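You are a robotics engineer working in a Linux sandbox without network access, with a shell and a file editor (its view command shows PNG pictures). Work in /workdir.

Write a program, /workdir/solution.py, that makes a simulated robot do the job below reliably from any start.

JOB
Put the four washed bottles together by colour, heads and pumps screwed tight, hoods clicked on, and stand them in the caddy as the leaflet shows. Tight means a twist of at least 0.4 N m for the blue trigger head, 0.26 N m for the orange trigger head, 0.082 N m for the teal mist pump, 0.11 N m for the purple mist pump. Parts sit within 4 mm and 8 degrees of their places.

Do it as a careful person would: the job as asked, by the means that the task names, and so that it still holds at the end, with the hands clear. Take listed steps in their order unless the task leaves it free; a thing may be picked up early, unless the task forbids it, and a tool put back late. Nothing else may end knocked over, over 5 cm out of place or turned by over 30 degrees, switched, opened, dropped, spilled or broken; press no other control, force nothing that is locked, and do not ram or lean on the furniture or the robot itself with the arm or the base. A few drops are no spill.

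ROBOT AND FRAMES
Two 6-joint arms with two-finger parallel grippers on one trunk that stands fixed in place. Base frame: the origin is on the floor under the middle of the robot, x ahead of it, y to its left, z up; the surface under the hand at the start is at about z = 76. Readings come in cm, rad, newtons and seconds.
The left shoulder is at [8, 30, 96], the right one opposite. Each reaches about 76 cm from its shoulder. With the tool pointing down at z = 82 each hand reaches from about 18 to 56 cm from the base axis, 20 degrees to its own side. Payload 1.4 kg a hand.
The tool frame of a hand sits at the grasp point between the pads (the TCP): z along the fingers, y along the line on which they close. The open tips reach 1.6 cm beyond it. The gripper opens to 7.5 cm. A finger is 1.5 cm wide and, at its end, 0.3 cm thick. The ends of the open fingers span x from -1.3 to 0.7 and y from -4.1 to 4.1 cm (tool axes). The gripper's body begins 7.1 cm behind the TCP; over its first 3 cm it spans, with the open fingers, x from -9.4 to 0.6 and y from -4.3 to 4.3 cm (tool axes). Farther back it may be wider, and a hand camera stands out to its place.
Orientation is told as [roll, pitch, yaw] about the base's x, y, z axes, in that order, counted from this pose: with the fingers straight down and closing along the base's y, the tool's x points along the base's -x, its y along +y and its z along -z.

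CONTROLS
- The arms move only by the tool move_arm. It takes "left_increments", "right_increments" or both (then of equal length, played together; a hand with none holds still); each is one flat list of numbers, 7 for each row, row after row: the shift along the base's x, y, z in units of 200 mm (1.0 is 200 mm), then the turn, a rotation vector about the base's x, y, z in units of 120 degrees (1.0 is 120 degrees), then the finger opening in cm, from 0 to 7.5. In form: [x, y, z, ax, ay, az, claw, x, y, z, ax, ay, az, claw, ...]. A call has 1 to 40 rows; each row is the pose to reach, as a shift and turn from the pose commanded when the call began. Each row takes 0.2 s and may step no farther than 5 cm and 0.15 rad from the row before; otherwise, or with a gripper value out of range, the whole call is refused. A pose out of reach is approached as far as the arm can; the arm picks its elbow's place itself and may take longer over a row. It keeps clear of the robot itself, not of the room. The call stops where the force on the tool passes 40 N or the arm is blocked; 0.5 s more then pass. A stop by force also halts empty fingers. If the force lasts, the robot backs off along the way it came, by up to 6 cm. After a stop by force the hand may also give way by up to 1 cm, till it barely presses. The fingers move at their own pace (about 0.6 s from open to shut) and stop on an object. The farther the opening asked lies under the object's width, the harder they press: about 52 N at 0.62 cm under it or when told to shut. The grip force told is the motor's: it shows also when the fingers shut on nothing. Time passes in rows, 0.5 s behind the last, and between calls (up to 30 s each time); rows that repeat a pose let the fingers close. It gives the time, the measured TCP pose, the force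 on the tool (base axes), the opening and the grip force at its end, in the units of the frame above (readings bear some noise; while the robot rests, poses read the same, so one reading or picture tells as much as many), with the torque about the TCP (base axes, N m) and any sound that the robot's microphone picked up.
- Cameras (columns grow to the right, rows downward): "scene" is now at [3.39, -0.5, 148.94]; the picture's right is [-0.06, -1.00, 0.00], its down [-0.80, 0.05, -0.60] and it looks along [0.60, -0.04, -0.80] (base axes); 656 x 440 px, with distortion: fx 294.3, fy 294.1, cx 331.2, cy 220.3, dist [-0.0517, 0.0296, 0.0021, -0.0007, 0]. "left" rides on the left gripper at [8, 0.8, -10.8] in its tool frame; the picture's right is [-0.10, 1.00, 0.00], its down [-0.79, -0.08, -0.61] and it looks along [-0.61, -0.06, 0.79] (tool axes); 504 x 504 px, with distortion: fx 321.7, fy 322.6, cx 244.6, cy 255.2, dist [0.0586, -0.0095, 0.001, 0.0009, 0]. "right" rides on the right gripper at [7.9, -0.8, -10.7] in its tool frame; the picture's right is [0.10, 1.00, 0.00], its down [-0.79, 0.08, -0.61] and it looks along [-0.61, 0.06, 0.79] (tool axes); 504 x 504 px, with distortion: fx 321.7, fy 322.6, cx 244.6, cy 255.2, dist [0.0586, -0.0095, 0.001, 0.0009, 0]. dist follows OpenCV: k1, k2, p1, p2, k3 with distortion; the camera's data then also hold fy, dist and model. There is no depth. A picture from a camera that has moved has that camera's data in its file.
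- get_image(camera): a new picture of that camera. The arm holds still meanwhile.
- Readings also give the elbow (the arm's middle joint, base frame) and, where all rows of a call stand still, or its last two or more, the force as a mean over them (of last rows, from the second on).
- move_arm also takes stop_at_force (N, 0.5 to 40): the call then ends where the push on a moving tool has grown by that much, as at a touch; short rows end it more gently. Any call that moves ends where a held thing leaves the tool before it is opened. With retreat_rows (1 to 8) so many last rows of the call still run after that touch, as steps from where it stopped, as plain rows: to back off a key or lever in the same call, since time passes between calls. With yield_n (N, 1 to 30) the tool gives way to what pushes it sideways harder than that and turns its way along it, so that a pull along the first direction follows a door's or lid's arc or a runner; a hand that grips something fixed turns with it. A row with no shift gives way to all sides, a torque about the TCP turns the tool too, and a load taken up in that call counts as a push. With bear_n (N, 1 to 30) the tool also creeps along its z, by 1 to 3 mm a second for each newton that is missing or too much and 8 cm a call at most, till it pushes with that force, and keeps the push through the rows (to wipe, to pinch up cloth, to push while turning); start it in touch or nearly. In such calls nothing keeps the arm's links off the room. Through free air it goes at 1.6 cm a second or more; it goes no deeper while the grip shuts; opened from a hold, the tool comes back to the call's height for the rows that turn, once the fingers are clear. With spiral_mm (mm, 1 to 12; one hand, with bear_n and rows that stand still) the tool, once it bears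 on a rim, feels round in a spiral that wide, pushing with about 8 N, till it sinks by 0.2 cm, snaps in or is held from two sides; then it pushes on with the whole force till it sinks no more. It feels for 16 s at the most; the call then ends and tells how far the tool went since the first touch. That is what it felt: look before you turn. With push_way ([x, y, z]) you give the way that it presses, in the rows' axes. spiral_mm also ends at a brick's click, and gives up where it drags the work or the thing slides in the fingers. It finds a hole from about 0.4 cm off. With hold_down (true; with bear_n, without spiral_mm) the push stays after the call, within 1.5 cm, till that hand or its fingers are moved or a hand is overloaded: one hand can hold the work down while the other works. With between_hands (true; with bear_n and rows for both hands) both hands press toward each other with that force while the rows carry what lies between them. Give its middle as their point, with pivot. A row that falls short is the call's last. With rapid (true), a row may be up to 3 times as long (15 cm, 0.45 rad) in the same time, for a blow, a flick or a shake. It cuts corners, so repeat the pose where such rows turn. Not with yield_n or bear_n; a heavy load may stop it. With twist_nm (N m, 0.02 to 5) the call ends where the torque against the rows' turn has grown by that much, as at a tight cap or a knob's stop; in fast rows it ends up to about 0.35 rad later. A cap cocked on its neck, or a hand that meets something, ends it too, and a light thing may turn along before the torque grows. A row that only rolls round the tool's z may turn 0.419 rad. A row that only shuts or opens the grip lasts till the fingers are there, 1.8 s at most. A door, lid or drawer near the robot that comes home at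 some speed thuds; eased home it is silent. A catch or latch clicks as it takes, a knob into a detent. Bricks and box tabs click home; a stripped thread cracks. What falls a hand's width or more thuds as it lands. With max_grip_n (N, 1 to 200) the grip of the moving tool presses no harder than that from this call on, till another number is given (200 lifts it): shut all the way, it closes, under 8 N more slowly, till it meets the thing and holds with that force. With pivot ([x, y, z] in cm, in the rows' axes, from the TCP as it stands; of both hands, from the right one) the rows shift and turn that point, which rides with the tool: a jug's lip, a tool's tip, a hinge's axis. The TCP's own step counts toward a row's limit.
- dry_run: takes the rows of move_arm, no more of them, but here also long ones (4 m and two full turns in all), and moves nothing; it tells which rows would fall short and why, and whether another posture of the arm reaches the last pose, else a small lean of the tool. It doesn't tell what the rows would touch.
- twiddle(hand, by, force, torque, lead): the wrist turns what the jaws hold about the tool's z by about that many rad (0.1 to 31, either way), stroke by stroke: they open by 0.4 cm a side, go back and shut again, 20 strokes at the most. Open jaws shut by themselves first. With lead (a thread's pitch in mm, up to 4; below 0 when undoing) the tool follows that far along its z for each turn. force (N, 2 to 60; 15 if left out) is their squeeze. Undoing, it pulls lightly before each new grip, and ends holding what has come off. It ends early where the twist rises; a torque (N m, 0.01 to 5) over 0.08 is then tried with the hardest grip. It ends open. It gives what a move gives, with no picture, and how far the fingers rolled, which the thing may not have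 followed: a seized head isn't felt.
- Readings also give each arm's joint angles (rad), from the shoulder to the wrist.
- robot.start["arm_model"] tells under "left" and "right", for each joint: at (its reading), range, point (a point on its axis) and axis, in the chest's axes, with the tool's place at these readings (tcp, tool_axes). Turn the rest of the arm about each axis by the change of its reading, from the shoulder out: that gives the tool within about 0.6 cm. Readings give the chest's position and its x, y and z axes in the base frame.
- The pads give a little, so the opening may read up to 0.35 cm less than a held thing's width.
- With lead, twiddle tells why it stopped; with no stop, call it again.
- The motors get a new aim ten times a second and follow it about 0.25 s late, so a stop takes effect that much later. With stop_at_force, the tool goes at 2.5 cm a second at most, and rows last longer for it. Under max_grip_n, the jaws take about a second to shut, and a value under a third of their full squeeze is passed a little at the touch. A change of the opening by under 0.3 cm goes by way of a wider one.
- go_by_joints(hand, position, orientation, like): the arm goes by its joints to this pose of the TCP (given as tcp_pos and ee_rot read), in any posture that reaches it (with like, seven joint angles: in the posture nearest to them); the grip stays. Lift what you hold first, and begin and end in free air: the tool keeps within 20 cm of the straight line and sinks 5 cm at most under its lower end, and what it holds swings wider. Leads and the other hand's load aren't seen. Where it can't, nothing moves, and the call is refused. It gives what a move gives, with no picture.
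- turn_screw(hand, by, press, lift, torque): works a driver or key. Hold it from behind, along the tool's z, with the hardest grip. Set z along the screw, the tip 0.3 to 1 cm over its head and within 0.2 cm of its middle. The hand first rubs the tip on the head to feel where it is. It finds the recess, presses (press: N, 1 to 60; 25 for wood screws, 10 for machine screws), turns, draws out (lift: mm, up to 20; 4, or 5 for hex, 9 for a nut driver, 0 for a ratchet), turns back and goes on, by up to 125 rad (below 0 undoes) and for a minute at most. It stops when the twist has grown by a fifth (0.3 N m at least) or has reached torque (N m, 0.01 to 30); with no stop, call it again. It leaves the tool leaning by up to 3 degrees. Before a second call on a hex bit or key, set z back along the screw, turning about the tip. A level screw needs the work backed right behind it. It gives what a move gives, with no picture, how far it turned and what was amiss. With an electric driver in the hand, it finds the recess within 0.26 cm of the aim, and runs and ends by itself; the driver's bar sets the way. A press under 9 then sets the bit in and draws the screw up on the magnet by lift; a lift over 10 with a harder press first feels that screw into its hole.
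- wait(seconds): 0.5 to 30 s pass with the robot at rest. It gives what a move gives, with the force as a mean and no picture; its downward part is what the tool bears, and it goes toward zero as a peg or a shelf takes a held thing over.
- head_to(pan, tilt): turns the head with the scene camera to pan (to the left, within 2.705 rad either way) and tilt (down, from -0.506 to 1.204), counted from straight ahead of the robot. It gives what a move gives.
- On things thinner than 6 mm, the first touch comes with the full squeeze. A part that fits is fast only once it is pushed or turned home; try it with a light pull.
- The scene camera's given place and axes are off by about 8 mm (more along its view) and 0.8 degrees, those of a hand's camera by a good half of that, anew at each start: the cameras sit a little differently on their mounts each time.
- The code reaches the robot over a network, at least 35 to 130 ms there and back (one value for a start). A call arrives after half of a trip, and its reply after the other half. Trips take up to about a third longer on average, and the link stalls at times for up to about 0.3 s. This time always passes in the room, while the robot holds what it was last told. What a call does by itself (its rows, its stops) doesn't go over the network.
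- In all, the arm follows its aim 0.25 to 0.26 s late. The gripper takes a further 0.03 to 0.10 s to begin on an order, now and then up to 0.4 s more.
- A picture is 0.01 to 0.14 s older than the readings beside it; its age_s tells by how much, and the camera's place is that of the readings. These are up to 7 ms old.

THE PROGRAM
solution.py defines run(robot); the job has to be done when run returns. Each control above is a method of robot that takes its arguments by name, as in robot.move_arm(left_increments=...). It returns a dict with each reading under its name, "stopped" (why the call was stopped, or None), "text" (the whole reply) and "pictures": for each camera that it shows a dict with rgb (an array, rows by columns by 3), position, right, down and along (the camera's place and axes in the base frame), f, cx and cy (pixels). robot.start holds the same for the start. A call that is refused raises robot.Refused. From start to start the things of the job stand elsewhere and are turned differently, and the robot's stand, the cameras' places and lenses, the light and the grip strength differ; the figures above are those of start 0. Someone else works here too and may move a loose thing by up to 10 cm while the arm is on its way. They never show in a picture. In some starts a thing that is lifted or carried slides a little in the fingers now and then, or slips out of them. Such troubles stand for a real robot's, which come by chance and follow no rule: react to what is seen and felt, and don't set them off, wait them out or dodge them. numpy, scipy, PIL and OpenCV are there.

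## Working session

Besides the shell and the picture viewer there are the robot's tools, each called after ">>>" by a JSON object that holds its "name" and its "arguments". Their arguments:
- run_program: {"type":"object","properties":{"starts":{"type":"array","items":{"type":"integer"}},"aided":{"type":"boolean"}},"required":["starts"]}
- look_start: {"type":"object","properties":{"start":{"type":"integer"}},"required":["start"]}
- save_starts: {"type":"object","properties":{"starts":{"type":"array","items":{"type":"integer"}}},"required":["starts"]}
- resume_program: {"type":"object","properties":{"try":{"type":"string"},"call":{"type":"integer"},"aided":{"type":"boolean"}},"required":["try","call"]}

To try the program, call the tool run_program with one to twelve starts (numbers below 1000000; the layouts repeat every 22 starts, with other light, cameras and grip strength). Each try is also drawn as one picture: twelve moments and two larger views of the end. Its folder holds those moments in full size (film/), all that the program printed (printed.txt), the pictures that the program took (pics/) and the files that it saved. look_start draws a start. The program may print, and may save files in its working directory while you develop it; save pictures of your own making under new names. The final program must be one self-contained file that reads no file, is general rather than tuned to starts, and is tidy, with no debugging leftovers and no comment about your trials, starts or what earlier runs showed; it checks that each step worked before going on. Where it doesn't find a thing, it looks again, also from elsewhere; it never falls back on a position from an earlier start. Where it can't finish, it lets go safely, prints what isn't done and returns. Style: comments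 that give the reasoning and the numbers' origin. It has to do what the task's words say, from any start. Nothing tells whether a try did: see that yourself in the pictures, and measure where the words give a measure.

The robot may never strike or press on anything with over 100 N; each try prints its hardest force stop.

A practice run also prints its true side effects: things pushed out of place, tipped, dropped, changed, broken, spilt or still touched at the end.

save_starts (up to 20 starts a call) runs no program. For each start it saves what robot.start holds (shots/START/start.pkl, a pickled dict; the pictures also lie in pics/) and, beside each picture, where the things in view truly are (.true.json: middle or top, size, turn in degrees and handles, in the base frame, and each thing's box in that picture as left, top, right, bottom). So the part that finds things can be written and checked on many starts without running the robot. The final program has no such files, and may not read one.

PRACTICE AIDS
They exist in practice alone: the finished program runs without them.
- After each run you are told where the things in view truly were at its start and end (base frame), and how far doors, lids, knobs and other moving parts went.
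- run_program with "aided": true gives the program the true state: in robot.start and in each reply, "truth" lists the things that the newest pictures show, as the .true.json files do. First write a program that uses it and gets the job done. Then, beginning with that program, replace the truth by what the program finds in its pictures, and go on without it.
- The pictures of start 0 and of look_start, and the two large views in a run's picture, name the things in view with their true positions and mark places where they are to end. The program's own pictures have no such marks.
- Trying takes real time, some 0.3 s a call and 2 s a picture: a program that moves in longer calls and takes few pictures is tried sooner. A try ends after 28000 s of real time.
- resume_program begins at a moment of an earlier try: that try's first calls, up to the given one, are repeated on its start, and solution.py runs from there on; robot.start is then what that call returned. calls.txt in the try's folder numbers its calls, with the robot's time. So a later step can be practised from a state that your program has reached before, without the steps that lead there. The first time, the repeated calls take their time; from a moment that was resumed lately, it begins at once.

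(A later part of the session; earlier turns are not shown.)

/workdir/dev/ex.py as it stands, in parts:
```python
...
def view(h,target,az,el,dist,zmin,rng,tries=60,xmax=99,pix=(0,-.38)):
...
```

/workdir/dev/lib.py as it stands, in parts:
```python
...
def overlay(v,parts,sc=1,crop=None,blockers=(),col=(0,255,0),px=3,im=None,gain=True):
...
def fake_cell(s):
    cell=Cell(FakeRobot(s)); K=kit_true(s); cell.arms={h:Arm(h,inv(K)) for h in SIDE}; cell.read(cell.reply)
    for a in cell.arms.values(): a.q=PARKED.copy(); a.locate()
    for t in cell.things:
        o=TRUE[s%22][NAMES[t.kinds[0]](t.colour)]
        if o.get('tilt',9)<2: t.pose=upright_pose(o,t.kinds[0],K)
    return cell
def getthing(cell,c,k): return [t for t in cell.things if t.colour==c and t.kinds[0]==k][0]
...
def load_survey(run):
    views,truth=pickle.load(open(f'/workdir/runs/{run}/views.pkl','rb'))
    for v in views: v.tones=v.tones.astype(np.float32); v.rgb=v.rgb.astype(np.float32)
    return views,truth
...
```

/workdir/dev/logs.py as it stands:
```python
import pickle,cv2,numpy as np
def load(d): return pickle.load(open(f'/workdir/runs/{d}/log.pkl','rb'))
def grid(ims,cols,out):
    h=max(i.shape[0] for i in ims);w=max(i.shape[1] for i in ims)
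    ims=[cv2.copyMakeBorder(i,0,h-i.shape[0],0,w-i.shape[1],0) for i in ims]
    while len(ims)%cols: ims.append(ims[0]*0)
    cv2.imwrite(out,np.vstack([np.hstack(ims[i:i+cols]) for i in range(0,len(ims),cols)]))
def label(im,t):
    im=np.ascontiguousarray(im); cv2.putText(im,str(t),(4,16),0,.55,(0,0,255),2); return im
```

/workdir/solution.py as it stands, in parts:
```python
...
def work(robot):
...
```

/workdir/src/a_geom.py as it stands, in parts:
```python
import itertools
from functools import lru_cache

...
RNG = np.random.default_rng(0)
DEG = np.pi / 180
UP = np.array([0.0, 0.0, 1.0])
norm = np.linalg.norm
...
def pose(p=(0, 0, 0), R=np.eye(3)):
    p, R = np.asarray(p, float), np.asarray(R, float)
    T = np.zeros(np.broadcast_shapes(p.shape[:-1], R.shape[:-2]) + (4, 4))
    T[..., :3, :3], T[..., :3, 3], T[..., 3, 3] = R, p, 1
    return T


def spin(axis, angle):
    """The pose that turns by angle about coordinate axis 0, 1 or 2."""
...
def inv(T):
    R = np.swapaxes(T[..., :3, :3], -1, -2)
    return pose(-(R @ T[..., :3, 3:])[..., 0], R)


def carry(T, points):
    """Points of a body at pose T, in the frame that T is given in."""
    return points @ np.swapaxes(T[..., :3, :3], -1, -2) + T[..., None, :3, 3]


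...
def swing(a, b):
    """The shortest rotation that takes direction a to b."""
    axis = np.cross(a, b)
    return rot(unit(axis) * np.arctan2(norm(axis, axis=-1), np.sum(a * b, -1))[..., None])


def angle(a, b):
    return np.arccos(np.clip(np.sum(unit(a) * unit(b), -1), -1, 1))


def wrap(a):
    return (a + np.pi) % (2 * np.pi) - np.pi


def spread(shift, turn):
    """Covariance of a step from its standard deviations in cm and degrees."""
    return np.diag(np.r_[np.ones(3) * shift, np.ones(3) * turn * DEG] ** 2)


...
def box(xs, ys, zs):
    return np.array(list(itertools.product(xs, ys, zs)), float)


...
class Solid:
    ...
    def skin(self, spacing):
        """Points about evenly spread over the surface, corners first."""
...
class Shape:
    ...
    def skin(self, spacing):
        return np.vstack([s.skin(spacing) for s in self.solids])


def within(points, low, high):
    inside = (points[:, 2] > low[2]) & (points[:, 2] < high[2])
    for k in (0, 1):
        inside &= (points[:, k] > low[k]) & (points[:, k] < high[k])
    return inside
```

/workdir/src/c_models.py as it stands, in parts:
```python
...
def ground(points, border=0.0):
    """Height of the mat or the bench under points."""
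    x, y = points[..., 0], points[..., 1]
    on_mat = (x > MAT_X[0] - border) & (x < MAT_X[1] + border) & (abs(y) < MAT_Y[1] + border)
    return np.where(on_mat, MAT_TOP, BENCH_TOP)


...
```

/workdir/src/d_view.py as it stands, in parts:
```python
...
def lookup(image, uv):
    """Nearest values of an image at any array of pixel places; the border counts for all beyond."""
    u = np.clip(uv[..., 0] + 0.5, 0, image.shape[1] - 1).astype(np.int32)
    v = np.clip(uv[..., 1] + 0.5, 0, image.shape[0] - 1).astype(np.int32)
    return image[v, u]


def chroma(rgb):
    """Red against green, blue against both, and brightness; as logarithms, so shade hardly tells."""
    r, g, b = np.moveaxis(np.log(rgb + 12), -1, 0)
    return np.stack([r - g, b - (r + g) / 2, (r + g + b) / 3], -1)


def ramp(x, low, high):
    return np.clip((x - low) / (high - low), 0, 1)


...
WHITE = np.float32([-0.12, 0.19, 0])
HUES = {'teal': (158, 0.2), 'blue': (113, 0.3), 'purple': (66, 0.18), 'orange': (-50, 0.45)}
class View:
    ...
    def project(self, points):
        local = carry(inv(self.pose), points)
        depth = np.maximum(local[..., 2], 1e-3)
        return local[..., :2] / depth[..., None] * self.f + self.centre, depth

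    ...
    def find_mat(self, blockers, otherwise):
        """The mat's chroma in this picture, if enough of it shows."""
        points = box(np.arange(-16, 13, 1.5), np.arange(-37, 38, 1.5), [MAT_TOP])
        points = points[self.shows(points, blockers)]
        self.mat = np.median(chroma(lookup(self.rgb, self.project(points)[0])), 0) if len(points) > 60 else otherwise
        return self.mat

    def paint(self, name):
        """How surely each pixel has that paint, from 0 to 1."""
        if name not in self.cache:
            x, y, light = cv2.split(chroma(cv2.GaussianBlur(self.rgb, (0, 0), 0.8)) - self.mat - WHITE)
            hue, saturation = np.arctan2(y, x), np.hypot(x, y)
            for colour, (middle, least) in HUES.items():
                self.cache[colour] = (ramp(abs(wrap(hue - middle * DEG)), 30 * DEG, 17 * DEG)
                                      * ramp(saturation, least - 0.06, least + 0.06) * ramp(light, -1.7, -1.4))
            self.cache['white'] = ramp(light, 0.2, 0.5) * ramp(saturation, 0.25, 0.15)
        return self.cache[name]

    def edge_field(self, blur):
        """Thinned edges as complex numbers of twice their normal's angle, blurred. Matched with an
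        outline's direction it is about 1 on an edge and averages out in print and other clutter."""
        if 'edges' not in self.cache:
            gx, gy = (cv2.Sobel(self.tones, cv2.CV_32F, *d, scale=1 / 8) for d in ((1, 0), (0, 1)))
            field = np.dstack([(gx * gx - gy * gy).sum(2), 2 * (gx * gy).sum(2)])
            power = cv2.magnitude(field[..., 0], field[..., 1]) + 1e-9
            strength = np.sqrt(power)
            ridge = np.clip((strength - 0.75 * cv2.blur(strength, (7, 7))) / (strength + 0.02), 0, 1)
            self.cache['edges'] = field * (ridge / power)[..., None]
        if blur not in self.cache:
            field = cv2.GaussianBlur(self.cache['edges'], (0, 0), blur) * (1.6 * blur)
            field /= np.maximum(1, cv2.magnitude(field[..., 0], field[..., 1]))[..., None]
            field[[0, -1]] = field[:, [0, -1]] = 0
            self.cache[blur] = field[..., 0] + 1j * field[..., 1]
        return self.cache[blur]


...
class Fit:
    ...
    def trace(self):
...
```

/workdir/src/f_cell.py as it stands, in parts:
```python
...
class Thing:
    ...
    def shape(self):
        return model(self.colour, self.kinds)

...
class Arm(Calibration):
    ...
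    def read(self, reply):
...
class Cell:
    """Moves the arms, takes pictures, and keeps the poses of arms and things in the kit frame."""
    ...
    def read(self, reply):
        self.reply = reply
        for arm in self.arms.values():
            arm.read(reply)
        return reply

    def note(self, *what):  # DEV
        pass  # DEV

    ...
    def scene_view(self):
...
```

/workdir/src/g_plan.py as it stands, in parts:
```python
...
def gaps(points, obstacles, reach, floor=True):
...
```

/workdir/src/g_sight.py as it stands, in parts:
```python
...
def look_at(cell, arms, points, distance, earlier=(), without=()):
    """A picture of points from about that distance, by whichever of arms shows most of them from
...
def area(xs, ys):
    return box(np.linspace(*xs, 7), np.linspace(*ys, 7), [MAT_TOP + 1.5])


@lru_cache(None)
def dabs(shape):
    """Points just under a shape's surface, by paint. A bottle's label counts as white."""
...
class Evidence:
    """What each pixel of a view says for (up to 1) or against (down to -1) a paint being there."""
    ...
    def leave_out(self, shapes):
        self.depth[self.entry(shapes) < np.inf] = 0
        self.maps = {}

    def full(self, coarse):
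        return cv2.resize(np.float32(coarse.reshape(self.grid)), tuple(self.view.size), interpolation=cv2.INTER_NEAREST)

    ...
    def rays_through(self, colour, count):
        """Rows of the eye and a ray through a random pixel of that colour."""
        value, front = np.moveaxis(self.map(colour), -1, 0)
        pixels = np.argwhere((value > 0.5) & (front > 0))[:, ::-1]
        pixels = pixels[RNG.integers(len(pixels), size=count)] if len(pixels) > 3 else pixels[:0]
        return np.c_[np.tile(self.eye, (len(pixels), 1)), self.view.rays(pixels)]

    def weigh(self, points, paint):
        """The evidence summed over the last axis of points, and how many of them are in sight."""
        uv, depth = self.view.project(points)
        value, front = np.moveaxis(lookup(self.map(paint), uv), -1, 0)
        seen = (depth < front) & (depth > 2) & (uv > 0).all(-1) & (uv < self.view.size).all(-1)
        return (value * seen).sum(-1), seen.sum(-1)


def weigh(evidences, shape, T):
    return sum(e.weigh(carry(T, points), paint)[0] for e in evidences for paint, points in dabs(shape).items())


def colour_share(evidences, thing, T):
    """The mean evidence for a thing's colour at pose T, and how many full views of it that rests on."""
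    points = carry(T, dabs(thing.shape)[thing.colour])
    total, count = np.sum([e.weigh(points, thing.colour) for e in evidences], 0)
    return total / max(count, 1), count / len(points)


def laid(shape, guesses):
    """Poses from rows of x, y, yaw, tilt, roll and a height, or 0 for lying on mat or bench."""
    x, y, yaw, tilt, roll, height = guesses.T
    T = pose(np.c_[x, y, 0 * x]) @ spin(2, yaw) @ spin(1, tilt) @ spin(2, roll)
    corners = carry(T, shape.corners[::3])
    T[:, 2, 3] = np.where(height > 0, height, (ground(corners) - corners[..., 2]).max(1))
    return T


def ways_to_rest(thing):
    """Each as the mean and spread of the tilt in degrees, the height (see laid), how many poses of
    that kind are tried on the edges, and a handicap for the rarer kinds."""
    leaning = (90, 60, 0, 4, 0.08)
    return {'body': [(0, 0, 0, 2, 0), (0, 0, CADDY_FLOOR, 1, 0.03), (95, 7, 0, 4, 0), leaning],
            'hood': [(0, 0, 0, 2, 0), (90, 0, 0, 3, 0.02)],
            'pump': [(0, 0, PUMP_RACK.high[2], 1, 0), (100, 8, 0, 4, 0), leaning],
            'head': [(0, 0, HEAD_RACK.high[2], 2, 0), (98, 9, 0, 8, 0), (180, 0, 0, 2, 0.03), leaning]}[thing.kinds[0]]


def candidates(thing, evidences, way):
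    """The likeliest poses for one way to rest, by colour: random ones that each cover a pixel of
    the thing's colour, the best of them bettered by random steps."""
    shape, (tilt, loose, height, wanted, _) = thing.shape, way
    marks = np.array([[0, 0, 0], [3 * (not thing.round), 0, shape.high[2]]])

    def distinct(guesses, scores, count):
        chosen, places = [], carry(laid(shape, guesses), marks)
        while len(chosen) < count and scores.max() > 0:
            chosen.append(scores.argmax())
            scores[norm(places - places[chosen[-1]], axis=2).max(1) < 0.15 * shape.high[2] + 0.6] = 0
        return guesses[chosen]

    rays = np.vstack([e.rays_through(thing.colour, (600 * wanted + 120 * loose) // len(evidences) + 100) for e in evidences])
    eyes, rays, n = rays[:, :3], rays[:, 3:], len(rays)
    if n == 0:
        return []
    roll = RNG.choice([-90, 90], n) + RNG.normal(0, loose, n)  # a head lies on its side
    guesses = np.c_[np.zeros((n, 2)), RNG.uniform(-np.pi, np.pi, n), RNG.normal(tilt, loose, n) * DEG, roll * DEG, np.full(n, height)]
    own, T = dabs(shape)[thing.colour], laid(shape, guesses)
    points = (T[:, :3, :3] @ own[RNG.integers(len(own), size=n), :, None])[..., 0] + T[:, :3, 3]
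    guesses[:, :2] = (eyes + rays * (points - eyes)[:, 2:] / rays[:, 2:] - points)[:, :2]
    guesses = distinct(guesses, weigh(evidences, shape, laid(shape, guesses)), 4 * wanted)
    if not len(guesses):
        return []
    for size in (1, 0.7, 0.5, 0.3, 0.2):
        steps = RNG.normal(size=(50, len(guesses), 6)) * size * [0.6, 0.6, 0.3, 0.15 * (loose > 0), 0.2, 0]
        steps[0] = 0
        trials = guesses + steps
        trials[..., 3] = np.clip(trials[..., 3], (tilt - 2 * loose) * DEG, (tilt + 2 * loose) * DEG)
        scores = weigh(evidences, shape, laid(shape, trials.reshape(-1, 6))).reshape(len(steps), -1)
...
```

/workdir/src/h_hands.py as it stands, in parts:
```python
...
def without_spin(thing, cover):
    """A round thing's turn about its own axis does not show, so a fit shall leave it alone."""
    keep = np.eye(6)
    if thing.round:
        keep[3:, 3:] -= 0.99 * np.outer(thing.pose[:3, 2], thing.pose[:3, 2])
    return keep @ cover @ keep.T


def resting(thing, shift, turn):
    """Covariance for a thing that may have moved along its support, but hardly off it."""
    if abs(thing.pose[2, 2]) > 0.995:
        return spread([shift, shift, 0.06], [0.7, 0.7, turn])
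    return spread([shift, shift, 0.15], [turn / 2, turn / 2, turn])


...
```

View /workdir/v/a.png

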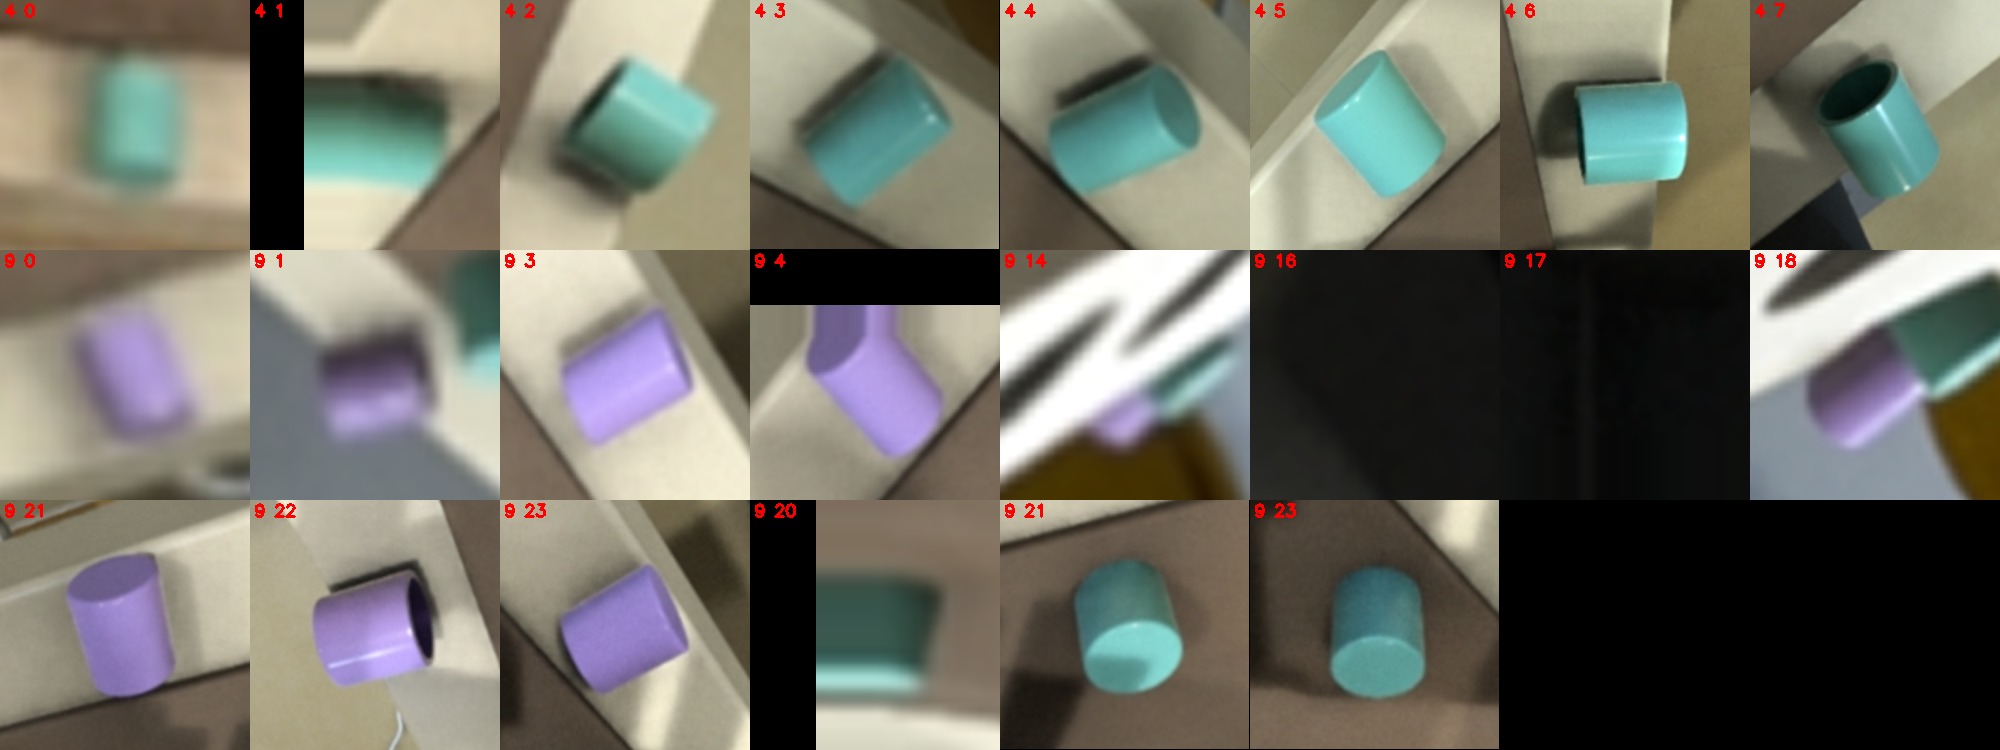

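```bash
cd /workdir; python3 - <<'E'
s=open('src/g_sight.py').read()
i=s.index('def ways_to_rest(')
s=s[:i]+'''def ways_to_rest(thing):
    """Each as the mean and spread of the tilt in degrees, the height (see laid; None for any), how
    many poses of that kind are tried on the edges, and a handicap for the rarer kinds."""
    leaning = (90, 50, None, 4, 0.04)
    return {'body': [(0, 0, 0, 2, 0), (0, 0, CADDY_FLOOR, 1, 0.03), (95, 7, 0, 4, 0), leaning],
            'hood': [(0, 0, 0, 2, 0), (90, 0, 0, 3, 0.02), leaning],
            'pump': [(0, 0, PUMP_RACK.high[2], 1, 0), (100, 8, 0, 4, 0), leaning],
            'head': [(0, 0, HEAD_RACK.high[2], 2, 0), (98, 9, 0, 8, 0), (180, 0, 0, 2, 0.03), leaning]}[thing.kinds[0]]


def first_guesses(thing, evidences, way):
    """Random poses of one kind, each covering a pixel of the thing's colour."""
    tilt, loose, height, wanted, _ = way
    count = 60000 if height is None else 700 * wanted + 500
    eyes, rays = np.hsplit(np.vstack([e.rays_through(thing.colour, count // len(evidences)) for e in evidences]), 2)
    if height is None and len(rays):
        # With the height unknown, only spots count that have the colour in the other views too.
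        spots = eyes + rays * (RNG.uniform(BENCH_TOP, 92, (len(rays), 1)) - eyes[:, 2:]) / rays[:, 2:]
        agreed = sum(e.weigh(spots[:, None], thing.colour)[0] for e in evidences) + RNG.uniform(0, 1.5, len(spots))
        spots = np.tile(spots[np.argsort(-agreed)[:1500]], (6, 1))
    n, own = len(spots if height is None and len(rays) else rays), dabs(thing.shape)[thing.colour]
    roll = RNG.choice([-90, 90], n) + RNG.normal(0, loose, n)  # a head lies on its side
    guesses = np.c_[np.zeros((n, 2)), RNG.uniform(-np.pi, np.pi, n), RNG.normal(tilt, loose, n) * DEG, roll * DEG,
                    np.full(n, 1 if height is None else height)]
    if n:
        T = laid(thing.shape, guesses)
        points = (T[:, :3, :3] @ own[RNG.integers(len(own), size=n), :, None])[..., 0] + T[:, :3, 3]
        if height is None:
            guesses[:, [0, 1, 5]] += spots - points
        else:
            guesses[:, :2] = (eyes + rays * (points - eyes)[:, 2:] / rays[:, 2:] - points)[:, :2]
    return guesses


def candidates(thing, evidences, way, obstacles):
    """The likeliest poses of one kind by colour: the best first guesses, bettered by random steps."""
    shape, (tilt, loose, height, wanted, _) = thing.shape, way
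    marks = np.array([[0, 0, 0], [3 * (not thing.round), 0, shape.high[2]]])

    def distinct(guesses, scores, count):
        chosen, places = [], carry(laid(shape, guesses), marks)
        while len(chosen) < count and scores.max() > 0:
            chosen.append(scores.argmax())
            scores[norm(places - places[chosen[-1]], axis=2).max(1) < 0.15 * shape.high[2] + 0.6] = 0
        return guesses[chosen]

    guesses = first_guesses(thing, evidences, way)
    if len(guesses):
        guesses = distinct(guesses, weigh(evidences, shape, laid(shape, guesses)), 5 * wanted)
    if not len(guesses):
        return []
    for size in (1, 0.7, 0.5, 0.4, 0.3, 0.2):
        steps = RNG.normal(size=(50, len(guesses), 6)) * size * [0.5, 0.5, 0.3, 0.2, 0.25, 0.5 * (height is None)]
        steps[0] = 0
        trials = guesses + steps
        trials[..., 3] = np.clip(trials[..., 3], (tilt - 2 * loose) * DEG, (tilt + 2 * loose) * DEG)
        scores = weigh(evidences, shape, laid(shape, trials.reshape(-1, 6))).reshape(len(steps), -1)
        guesses, scores = trials[scores.argmax(0), np.arange(len(guesses))], scores.max(0)
    # What is raised or leans needs something to rest on, and nothing reaches deep into something else.
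    points = carry(laid(shape, guesses), shape.skin(1.0))
    if height != 0:
        scores[gaps(points, obstacles, 2, False).min(1) > 1.2] = 0
    if not height:
        scores[gaps(points, FURNITURE, 2).min(1) < -1] = 0
    return laid(shape, distinct(guesses, scores, wanted))


def search(cell, thing, evidences):
    """Colours propose poses, and edges choose among them. Leaves the thing at the best pose and
    returns True if that is convincing, else at the most colourful one, or at None."""
    views, found = [e.view for e in evidences], []
    blockers = [(s, T, 0.03) for s, T in FURNITURE + cell.loose(thing)]
    for way in ways_to_rest(thing):
        for guess in candidates(thing, evidences, way, FIXTURES + cell.loose(thing)):
            thing.pose, supports = guess, []
            for shift, turn in ((0.35, 8), (0.2, 4)):
                cover = spread(shift, turn) if way[2] is None else resting(thing, shift, turn)
                fit = Fit(views, [(thing.shape, thing.pose)], thing.middle, without_spin(thing, cover), blockers, 3)
                thing.pose = fit.move @ thing.pose
                if fit.support < 0.55:
                    break
            share, sight = colour_share(evidences, thing, thing.pose)
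            enough = fit.count > 40 and sight > 0.6 and share > (0.55 if thing.kinds == ('hood',) else 0.15)
            # A wrong pose matches one view more easily than several.
            found.append((fit.support * enough - way[4] - 0.08 * (sight < 1.3), weigh(evidences, thing.shape, guess), thing.pose))
        if found and max(f[0] for f in found) > 0.88:
            break
    # A right pose finds edges under 85 to 100 % of its outline, a wrong one under 75 % at most.
    sure = [f for f in found if f[0] > 0.78]
    cell.note('text', thing, 'search', len(views), np.sort([f[0] for f in found])[::-1][:3])
    thing.pose = (max(sure, key=lambda f: f[0]) if sure else max(found, key=lambda f: f[1], default=[None] * 3))[2]
    return bool(sure)


# The left and right half of the work. Then, for when nothing hints at a thing: the racks, behind
# the caddy, the tray, and the bench's far left, its two ends and its front edge.
AREAS = [area(*spans) for spans in (((-19, 22), (-8, 48)), ((-19, 14), (-46, -8)), ((0, 14), (-38, -14)), ((4, 15), (-16, 16)),
                                    ((8, 34), (-70, -38)), ((12, 36), (6, 46)), ((-19, 10), (-72, -40)),
                                    ((-19, 14), (38, 60)), ((-19, -4), (-20, 20)))]


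def overview(cell):
    """Views of everything, from above whatever may stand on the bench."""
    views, cell.wary = [cell.scene_view()], True
    for hand, points, distance in [('left', AREAS[0], 36)] * 2 + [('right', AREAS[1], 30)] * 2:
        views += filter(None, [look_at(cell, [cell.arms[hand]], points, distance, views)])
    cell.wary = False
    return views


def survey(cell, lost, views):
    """Finds the things in lost, first in the views given, then from as many further places as it
    takes. Those that stay unseen are left without a pose."""
    for thing in lost:
        thing.pose, thing.inspected = None, False
    lost, areas = sorted(lost, key=lambda t: -len(dabs(t.shape)[t.colour])), itertools.cycle(AREAS[2:])
    for count in range(16):
        # A thing may still be rolling or toppling, so a fresh view is not tied to old ones.
        evidences = [Evidence(view, cell.loose(*lost)) for view in views[-3 if count else 0:]]
        for recent in [evidences, evidences[-2:], evidences[-1:]][:min(count, 2) + 1]:
            # What is found is left out of the evidence, which may clear the way for another part of its colour.
            colours = set(CLOSURE)
            while colours:
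                tried, colours = [t for t in lost if t.colour in colours], set()
                for thing in tried:
                    hint = thing.pose if recent is not evidences else None
                    if search(cell, thing, recent):
                        lost.remove(thing)
                        colours.add(thing.colour)
                        for evidence in evidences:
                            evidence.leave_out([(thing.shape, thing.pose, 0.25)])
                    elif hint is not None:
                        thing.pose = hint
        if not lost:
            return
        thing = lost[count // 3 % len(lost)]
        if thing.pose is not None and count % 4 < 3:
            points, distance = carry(thing.pose, np.vstack(list(dabs(thing.shape).values()))), 21
        else:
            points, distance = next(areas), 26
        views = views + list(filter(None, [look_at(cell, cell.arms.values(), points, distance, views[-3:], lost)]))
    for thing in lost:
        thing.pose = None
'''
s=s.replace("thing.pose, supports = guess, []","thing.pose = guess")
open('src/g_sight.py','w').write(s)
E
cat > dev/u2.py <<'E'
from lib import *
Cell.note=lambda s,w,*a: print('   ',*a) if w=='text' else None
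run=sys.argv[1]; s=int(run.split('start')[1]); views,_=load_survey(run); cell=fake_cell(s)
th=getthing(cell,sys.argv[2],sys.argv[3]); th.pose=None
for ks in eval(sys.argv[4]):
    t0=time.time(); ev=[Evidence(views[k],cell.loose(th)) for k in ks]; ok=search(cell,th,ev); print(ks,ok,None if th.pose is None else (th.pose[:3,3],th.pose[:3,2],th.pose[:3,0]),'%.1f'%(time.time()-t0))
E
cd dev; (python3 u2.py 019_start9 blue body "[[0],[1],[5],[6],[5,6],[11],[12],[11,12]]"; python3 u2.py 019_start1 orange head "[[0],[3],[5],[5,6],[4,5,6]]") > /tmp/o1 & (python3 u2.py 019_start14 blue head "[[0],[3],[4],[3,4],[3,4,6],[6],[15],[15,16,17],[17]]";  python3 u2.py 018_start14 blue head "[[0,3,4,5],[3,4,5]]"); wait; cat /tmp/o1
```

```text
    blue head search 1 [0.6 0.6 0.6]
[0] False (array([  2.58, -19.45,  89.22]), array([-0.47, -0.47, -0.75]), array([ 0.79,  0.17, -0.6 ])) 0.8
    blue head search 1 [ 0.52 -0.08 -0.08]
[3] False (array([  4.14, -20.09,  87.1 ]), array([ 0.32,  0.7 , -0.64]), array([-0.83, -0.11, -0.54])) 0.7
    blue head search 1 [-0.08 -0.08 -0.08]
[4] False (array([  5.36, -15.34,  79.59]), array([ 0.69,  0.56, -0.46]), array([ 0.63, -0.77,  0.01])) 0.6
    blue head search 2 [-0.04 -0.04 -0.04]
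[3, 4] False (array([ -1.28, -23.7 ,  83.86]), array([ 0.46,  0.79, -0.4 ]), array([ 0.7 , -0.05,  0.71])) 1.2
    blue head search 3 [ 0.35 -0.04 -0.04]
[3, 4, 6] False (array([  3.86, -23.36,  85.37]), array([ 0.4 ,  0.83, -0.39]), array([-0.91,  0.32, -0.26])) 1.8
    blue head search 1 [0.49 0.48 0.48]
[6] False (array([  2.59, -17.84,  79.79]), array([-0.59, -0.7 , -0.41]), array([ 0.63, -0.71,  0.31])) 0.7
    blue head search 1 [0.22 0.21 0.16]
[15] False (array([  7.22, -19.97,  81.28]), array([-0.2 ,  0.25, -0.95]), array([0.56, 0.82, 0.1 ])) 0.8
    blue head search 3 [0.14 0.12 0.11]
[15, 16, 17] False (array([  5.55, -20.08,  83.18]), array([ 0.2 , -0.09, -0.98]), array([0.63, 0.78, 0.06])) 1.5
    blue head search 1 []
[17] False None 0.1
    blue head search 4 []
[0, 3, 4, 5] False None 0.9
    blue head search 3 [-0.08 -0.08 -0.08]
[3, 4, 5] False (array([  9.74, -15.57,  82.4 ]), array([-0.78, -0.42,  0.47]), array([-0.31, -0.39, -0.87])) 1.6
    blue body search 1 [ 0.36 -0.08 -0.08]
[0] False (array([11.05, 14.57, 80.86]), array([ 0.89,  0.34, -0.31]), array([-0.32,  0.94,  0.11])) 0.4
    blue body search 1 [0.38 0.34 0.34]
[1] False (array([31.66,  9.84, 78.41]), array([-0.63,  0.77,  0.14]), array([ 0.76,  0.64, -0.11])) 0.4
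    blue body search 1 [ 0.4   0.33 -0.08]
[5] False (array([21.87, 11.22, 80.57]), array([-0.25,  0.92, -0.3 ]), array([-0.92, -0.13,  0.37])) 0.4
    blue body search 1 [0.28 0.26 0.13]
[6] False (array([14.6 , 13.62, 81.18]), array([ 0.65,  0.65, -0.39]), array([ 0.75, -0.64,  0.17])) 0.4
    blue body search 2 [0.34 0.32 0.3 ]
[5, 6] False (array([28.95, 16.29, 80.44]), array([-0.91,  0.33, -0.25]), array([ 0.36,  0.93, -0.05])) 0.6
    blue body search 1 [0.84 0.83 0.16]
[11] True (array([17.59, 16.57, 79.01]), array([ 0.99,  0.11, -0.  ]), array([ 0.11, -0.96, -0.25])) 0.4
    blue body search 1 [0.35 0.16 0.13]
[12] False (array([17.78, 22.81, 80.57]), array([ 0.27, -0.91, -0.31]), array([0.91, 0.13, 0.39])) 0.3
    blue body search 2 [0.29 0.28 0.  ]
[11, 12] False (array([18.93,  7.85, 79.33]), array([ 0.  ,  1.  , -0.01]), array([-0.9 ,  0.01,  0.44])) 0.5
    orange head search 1 [-0.08 -0.08 -0.12]
[0] False (array([  9.81, -39.32,  79.85]), array([ 0.41, -0.74, -0.54]), array([-0.64, -0.65,  0.41])) 0.5
    orange head search 1 [0.45 0.4  0.36]
[3] False (array([ 10.71, -39.78,  81.18]), array([-0.  ,  0.03, -1.  ]), array([ 1.  , -0.09, -0.01])) 0.7
    orange head search 1 [0.66 0.43 0.42]
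[5] False (array([  4.97, -43.93,  77.84]), array([ 0.98, -0.16,  0.09]), array([0.15, 0.99, 0.05])) 0.8
    orange head search 2 [0.74 0.7  0.67]
[5, 6] False (array([  5.02, -43.91,  77.97]), array([ 0.98, -0.16,  0.12]), array([0.15, 0.99, 0.06])) 1.3
    orange head search 3 [0.69 0.56 0.53]
[4, 5, 6] False (array([  5.01, -43.69,  78.74]), array([ 0.98, -0.2 ,  0.04]), array([ 0.2 ,  0.97, -0.11])) 1.5
```

```bash
cd /workdir/dev; cat > u5.py <<'E'
from lib import *
ims=[]
for run,c,kind,ks in eval(sys.argv[1]):
    s=int(run.split('start')[1]); views,_=load_survey(run); cell=fake_cell(s); th=getthing(cell,c,kind); th.pose=None
    for k in ks:
        v=views[k]; e=Evidence(v,cell.loose(th)); search(cell,th,[e]); print(k,v.mat)
        a=overlay(v,[(th.shape,th.pose)] if th.pose is not None else []); m=e.map(c); w=e.map('white')[...,0]
        b=np.dstack([m[...,0].clip(0,1)*255,w.clip(0,1)*255,(-m[...,0]).clip(0,1)*80])*(m[...,1:]>0)
        ims+=[a[:400,:504],b.astype(np.uint8)[:400,:504]]
grid(ims,4,'../v/a.png')
E
python3 u5.py "[('019_start9','blue','body',[1,6,12]),('019_start14','blue','head',[3,6,15])]"
```

```text
1 [ 0.14 -0.26  4.61]
6 [ 0.16 -0.28  4.61]
12 [ 0.14 -0.27  4.56]
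3 [ 0.09 -0.18  4.56]
6 [ 0.08 -0.15  4.6 ]
15 [ 0.09 -0.18  4.38]
```

View /workdir/v/a.png

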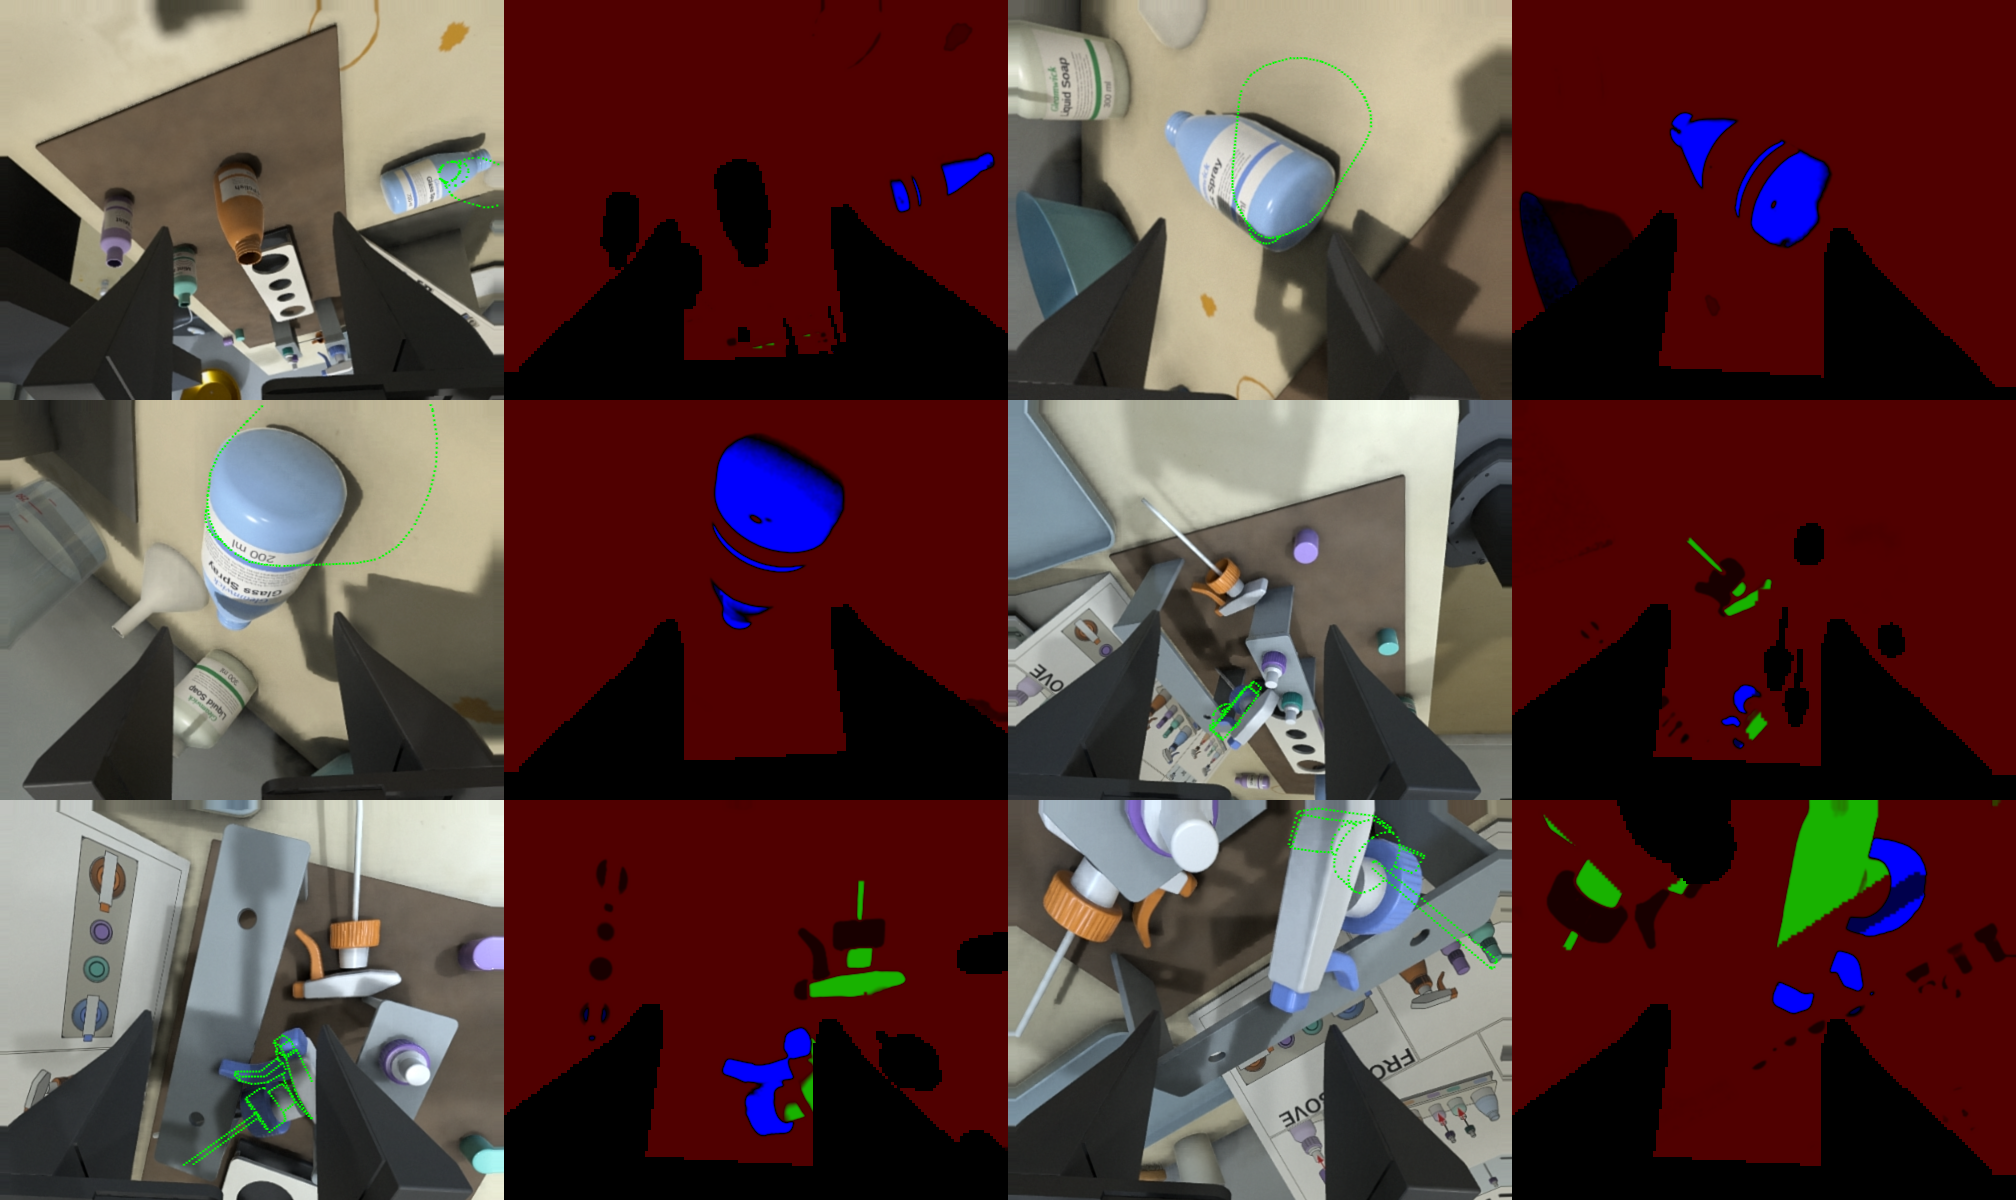

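```bash
cd /workdir; python3 - <<'E'
s=open('src/g_sight.py').read()
i=s.index('@lru_cache(None)\ndef dabs('); j=s.index('def laid(')
s=s[:i]+'''# Directions spread evenly over the sphere, along a spiral that advances by the golden angle.
SIDES = at(spin(2, 2.39996 * np.arange(160)) @ spin(1, np.arccos(np.linspace(-0.994, 0.994, 160))), UP)


@lru_cache(None)
def looks(shape):
    """How a shape looks from each of SIDES: 56 points spread over what shows, whether each is
    white rather than coloured, and the area shown in cm2. A bottle's label counts as white."""
    middle, size = (shape.low + shape.high) / 2, norm(shape.high - shape.low) / 2
    grid, found = box(*[np.linspace(-size, size, 60)] * 2, [-300]), []
    for side in SIDES:
        eye, rays = middle + 300 * side, grid @ swing(UP, side).T
        entries = np.array([solid.entry(eye, rays, -0.04) for solid in shape.solids])
        hits = np.flatnonzero(entries.min(0) < np.inf)
        i = hits[np.linspace(0, len(hits) - 1, 56).astype(int)]
        points, solids = eye + entries[:, i].min(0)[:, None] * rays[i], entries[:, i].argmin(0)
        white = np.array([solid.paint not in HUES for solid in shape.solids])[solids]
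        if shape.handles[0][0] == 'body':
            white |= abs(points[:, 2] / shape.solids[1].high[2] - 0.37) < 0.25
        found.append((points, white, len(hits) * (2 * size / 59) ** 2))
    return [np.array(column) for column in zip(*found)]


class Evidence:
    """What each pixel of a view says for (up to 1) or against (down to -1) a part being there."""

    CELL = 3  # what lies behind a pixel is worked out for every third one

    def __init__(self, view, known):
        self.view, self.eye, self.maps = view, view.pose[:3, 3], {}
        v, u = np.mgrid[1:view.size[1]:self.CELL, 1:view.size[0]:self.CELL]
        self.rays, self.grid = view.rays(np.c_[u.ravel(), v.ravel()]), u.shape
        floor = (MAT_TOP - self.eye[2]) / np.minimum(self.rays[:, 2], -1e-3)
        points = self.eye + floor[:, None] * self.rays
        on_bench = within(points, (BENCH_X[0], BENCH_Y[0], 0), (BENCH_X[1], BENCH_Y[1], 99))
        plain = self.entry([(PUMP_RACK, HOME, 0.1), (HEAD_RACK, HOME, 0.1), (TRAY, TRAY_POSE, 0.1)])
        # Caddy, leaflet and clutter bear the job's colours too, and so may what lies beyond the bench.
        busy = self.entry([(s, T, 0.3) for s, T in [(CADDY, HOME), (LEAFLET, HOME)] + CLUTTER])
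        self.trust = self.full(np.where((busy > plain) | (busy > floor) & on_bench, 1, 0.4))
        self.depth = np.minimum(plain, busy + 0.5)
        self.leave_out([(s, view.pose @ T, grow + 0.1) for s, T, grow in view.robot] + [(s, T, 0.25) for s, T in known])
        # White shows where it is unlike the mat or the bench behind it.
        self.white = np.zeros_like(self.trust)
        for level in (MAT_TOP, BENCH_TOP):
            behind = self.full(on_bench & (ground(points) == level) & (self.depth > floor)) > 0
            if behind.sum() > 500:
                tints = view.tints[behind]
                nearer = norm(tints[:, :2] - np.median(tints[::7, :2], 0), axis=1) - norm(tints[:, :2], axis=1)
                self.white[behind] = np.minimum(np.maximum(nearer / 0.15, -0.8), 0.8 * ramp(tints[:, 2], -0.3, 0.1))

    def entry(self, shapes):
        return np.min([s.entry(T, self.eye, self.rays, grow) for s, T, grow in shapes], 0)

    def leave_out(self, shapes):
        self.depth[self.entry(shapes) < np.inf] = 0
        self.maps = {}

    def full(self, coarse):
        return cv2.resize(np.float32(coarse.reshape(self.grid)), tuple(self.view.size), interpolation=cv2.INTER_NEAREST)

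    def map(self, colour):
        """For each pixel: the evidence for that colour, that for white, and how far one sees there."""
        if colour not in self.maps:
            own, coloured = self.view.paint(colour), np.max([self.view.paint(c) for c in HUES], 0)
            # Another colour may be another thing in front, so it speaks less against this one.
            values = np.dstack([own * self.trust - (1 - own) * (1 - 0.7 * coloured), self.white * (1 - coloured) - 0.4 * own])
            self.maps[colour] = np.dstack([cv2.GaussianBlur(values, (0, 0), 1), np.where(self.view.lit, self.full(self.depth), 0)])
        return self.maps[colour]

    def rays_through(self, colour, count):
        """Rows of the eye and a ray through a random pixel of that colour."""
        value, _, front = np.moveaxis(self.map(colour), -1, 0)
        pixels = np.argwhere((value > 0.5) & (front > 0))[:, ::-1]
        pixels = pixels[RNG.integers(len(pixels), size=count)] if len(pixels) > 3 else pixels[:0]
        return np.c_[np.tile(self.eye, (len(pixels), 1)), self.view.rays(pixels)]

    def at(self, points, colour, white=False):
        """The evidence at points, and whether each is in sight."""
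        uv, depth = self.view.project(points)
        values = lookup(self.map(colour), uv)
        seen = (depth < values[..., 2]) & (depth > 2) & (uv > 0).all(-1) & (uv < self.view.size).all(-1)
        return np.where(white, values[..., 1], values[..., 0]) * seen, seen

    def of(self, thing, T):
        """For a thing at poses T: the evidence summed over its picture, that at its coloured points
        alone, and the number of these that are in sight."""
        towards = at(inv(T), self.eye) - thing.shape.centre
        points, white, size = (table[np.argmax(towards @ SIDES.T, -1)] for table in looks(thing.shape))
        values, seen = self.at(carry(T, points), thing.colour, white)
        return np.array([values.sum(-1) * size / np.maximum(norm(towards, axis=-1), 12),
                         (values * ~white).sum(-1), (seen & ~white).sum(-1)])


def weigh(evidences, thing, T):
    return sum(e.of(thing, T) for e in evidences)


'''+s[j:]
s=s.replace("""        agreed = sum(e.weigh(spots[:, None], thing.colour)[0] for e in evidences) + RNG.uniform(0, 1.5, len(spots))
""","""        agreed = sum(e.at(spots, thing.colour)[0] for e in evidences) + RNG.uniform(0, 1.5, len(spots))
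""")
s=s.replace("""    n, own = len(spots if height is None and len(rays) else rays), dabs(thing.shape)[thing.colour]
""","""    points, white, _ = looks(thing.shape)
    n, own = len(spots if height is None and len(rays) else rays), points[~white]
""")
s=s.replace("weigh(evidences, shape, laid(shape, guesses)), 5 * wanted","weigh(evidences, thing, laid(shape, guesses))[0], 5 * wanted")
s=s.replace("weigh(evidences, shape, laid(shape, trials.reshape(-1, 6))).reshape","weigh(evidences, thing, laid(shape, trials.reshape(-1, 6)))[0].reshape")
s=s.replace("""            share, sight = colour_share(evidences, thing, thing.pose)
            enough = fit.count > 40 and sight > 0.6 and share > (0.55 if thing.kinds == ('hood',) else 0.15)
            # A wrong pose matches one view more easily than several.
            found.append((fit.support * enough - way[4] - 0.08 * (sight < 1.3), weigh(evidences, thing.shape, guess), thing.pose))
""","""            score, agreed, seen = weigh(evidences, thing, thing.pose)
            enough = fit.count > 40 and seen > 12 and agreed > 0.25 * seen
            # A wrong pose matches one view more easily than several.
            single = sum(trace.share for trace in fit.traces) < 1
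            found.append((fit.support * enough - way[4] - 0.06 * single, score, thing.pose))
""")
s=s.replace("-len(dabs(t.shape)[t.colour])","-t.shape.high[2]")
s=s.replace("carry(thing.pose, np.vstack(list(dabs(thing.shape).values())))","carry(thing.pose, thing.shape.skin(1.5))")
open('src/g_sight.py','w').write(s)
s=open('src/d_view.py').read()
i=s.index("        self.mat = np.median"); j=s.index("    def edge_field")
s=s[:i]+'''        self.mat = np.median(chroma(lookup(self.rgb, self.project(points)[0])), 0) if len(points) > 60 else otherwise
        return self.mat

    @cached_property
    def tints(self):
        return np.float32(chroma(cv2.GaussianBlur(self.rgb, (0, 0), 0.8)) - self.mat - WHITE)

    def paint(self, colour):
        """How surely each pixel has that colour, from 0 to 1."""
        if colour not in self.cache:
            (x, y, light), (hue, least) = cv2.split(self.tints), HUES[colour]
            self.cache[colour] = (ramp(abs(wrap(np.arctan2(y, x) - hue * DEG)), 30 * DEG, 17 * DEG)
                                  * ramp(np.hypot(x, y), least - 0.06, least + 0.06) * ramp(light, -1.7, -1.4))
        return self.cache[colour]

'''+s[j:]
open('src/d_view.py','w').write(s)
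s=open('src/a_geom.py').read().replace("from functools import lru_cache","from functools import cached_property, lru_cache"); open('src/a_geom.py','w').write(s)
E
cd dev; cat > u6.sh <<'E'
(python3 u2.py 019_start9 blue body "[[0],[1],[5],[6],[5,6],[11],[12],[11,12]]"; python3 u2.py 019_start1 orange head "[[0],[3],[5],[5,6],[4,5,6]]") > /tmp/o1 & (python3 u2.py 019_start14 blue head "[[0],[3],[4],[3,4],[3,4,6],[6],[15],[15,16,17],[17]]";  python3 u2.py 018_start14 blue head "[[0,3,4,5],[3,4,5]]") >/tmp/o2; wait; cat /tmp/o2 /tmp/o1 | paste - - | sed 's/array//g'
E
bash u6.sh
```

```text
    blue head search 1 [ 0.8   0.72 -0.06]	[0] True (([  2.04, -19.61,  84.45]), ([-0.65, -0.21,  0.73]), ([0.7 , 0.23, 0.68])) 1.4
    blue head search 1 [0.87 0.56 0.54]	[3] True (([  2.53, -19.78,  83.85]), ([-0.66, -0.19,  0.73]), ([0.69, 0.22, 0.69])) 0.9
    blue head search 1 [-0.06 -0.06 -0.06]	[4] False (([-3.43, 26.79, 78.54]), ([ 0.28, -0.95, -0.12]), ([0.95, 0.25, 0.18])) 0.7
    blue head search 2 [-0.04 -0.04 -0.04]	[3, 4] False (([  2.46, -19.89,  84.02]), ([-0.65, -0.21,  0.73]), ([-0.67, -0.29, -0.68])) 1.2
    blue head search 3 [0. 0. 0.]	[3, 4, 6] False (([  2.87, -20.1 ,  83.24]), ([-0.71, -0.68,  0.18]), ([ 0.71, -0.66,  0.24])) 1.7
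    blue head search 1 [0.54 0.5  0.48]	[6] False (([  2.44, -17.13,  78.48]), ([-0.6 , -0.79,  0.07]), ([ 0.74, -0.53,  0.42])) 0.9
    blue head search 1 [0.78 0.78 0.27]	[15] False (([  3.4 , -21.35,  85.56]), ([-0.74, -0.64,  0.21]), ([ 0.66, -0.64,  0.4 ])) 1.1
    blue head search 3 [0.76 0.59 0.35]	[15, 16, 17] False (([  3.39, -21.34,  85.54]), ([-0.74, -0.64,  0.21]), ([ 0.67, -0.63,  0.39])) 1.8
    blue head search 1 []	[17] False None 0.1
    blue head search 4 [-0.04 -0.04]	[0, 3, 4, 5] False (([ -2.15, -18.1 ,  82.06]), ([ 0.28, -0.64,  0.72]), ([ 0.96,  0.22, -0.19])) 1.6
    blue head search 3 [ 0.67 -0.06 -0.06]	[3, 4, 5] False (([ -2.48, -17.19,  84.01]), ([ 0.76, -0.64, -0.1 ]), ([ 0.5 ,  0.68, -0.53])) 2.0
    blue body search 1 [ 0.72  0.   -0.06]	[0] False (([26.72, 17.23, 78.5 ]), ([-1.  , -0.04,  0.03]), ([-0.03,  1.  ,  0.09])) 0.9
    blue body search 1 [ 0.   -0.06 -0.06]	[1] False (([17.76, 16.18, 78.7 ]), ([0.99, 0.13, 0.02]), ([-0.12,  0.96, -0.24])) 0.6
    blue body search 1 [ 0.9   0.83 -0.06]	[5] True (([17.73, 17.32, 79.11]), ([0.99, 0.11, 0.03]), ([-0.11,  0.99,  0.02])) 0.4
    blue body search 1 [0.86 0.75 0.42]	[6] True (([17.65, 16.84, 79.58]), ([0.99, 0.11, 0.04]), ([-0.07,  0.79, -0.61])) 0.5
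    blue body search 2 [0.83 0.7  0.  ]	[5, 6] True (([17.7 , 16.87, 79.55]), ([0.99, 0.11, 0.04]), ([-0.11,  0.99, -0.02])) 0.8
    blue body search 1 [0.86 0.85 0.23]	[11] True (([17.57, 16.58, 79.04]), ([ 0.99,  0.11, -0.  ]), ([ 0.11, -0.97,  0.23])) 0.9
    blue body search 1 [0.88 0.67 0.28]	[12] True (([17.36, 16.34, 79.2 ]), ([0.99, 0.11, 0.02]), ([-0.11,  0.97, -0.22])) 0.7
    blue body search 2 [0.64 0.   0.  ]	[11, 12] False (([17.71, 16.18, 78.16]), ([0.99, 0.14, 0.07]), ([-0.13,  0.98, -0.12])) 1.3
    orange head search 1 [-0.06 -0.06 -0.06]	[0] False (([  7.97, -42.08,  83.86]), ([-0.37,  0.48,  0.8 ]), ([ 0.11,  0.87, -0.47])) 1.0
    orange head search 1 [0.64 0.41 0.38]	[3] False (([ 13.53, -40.04,  77.47]), ([-0.58, -0.77,  0.25]), ([ 0.74, -0.63, -0.23])) 0.9
    orange head search 1 [0.73 0.71 0.42]	[5] False (([  4.96, -43.9 ,  77.93]), ([ 0.99, -0.16,  0.07]), ([0.15, 0.99, 0.06])) 1.0
    orange head search 2 [0.59 0.49 0.42]	[5, 6] False (([  6.39, -44.25,  77.7 ]), ([-0.98,  0.16,  0.06]), ([-0.13, -0.93,  0.34])) 1.5
    orange head search 3 [0.72 0.6  0.  ]	[4, 5, 6] False (([  5.53, -44.34,  79.21]), ([-0.48,  0.81, -0.34]), ([ 0.88,  0.46, -0.15])) 3.0
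```

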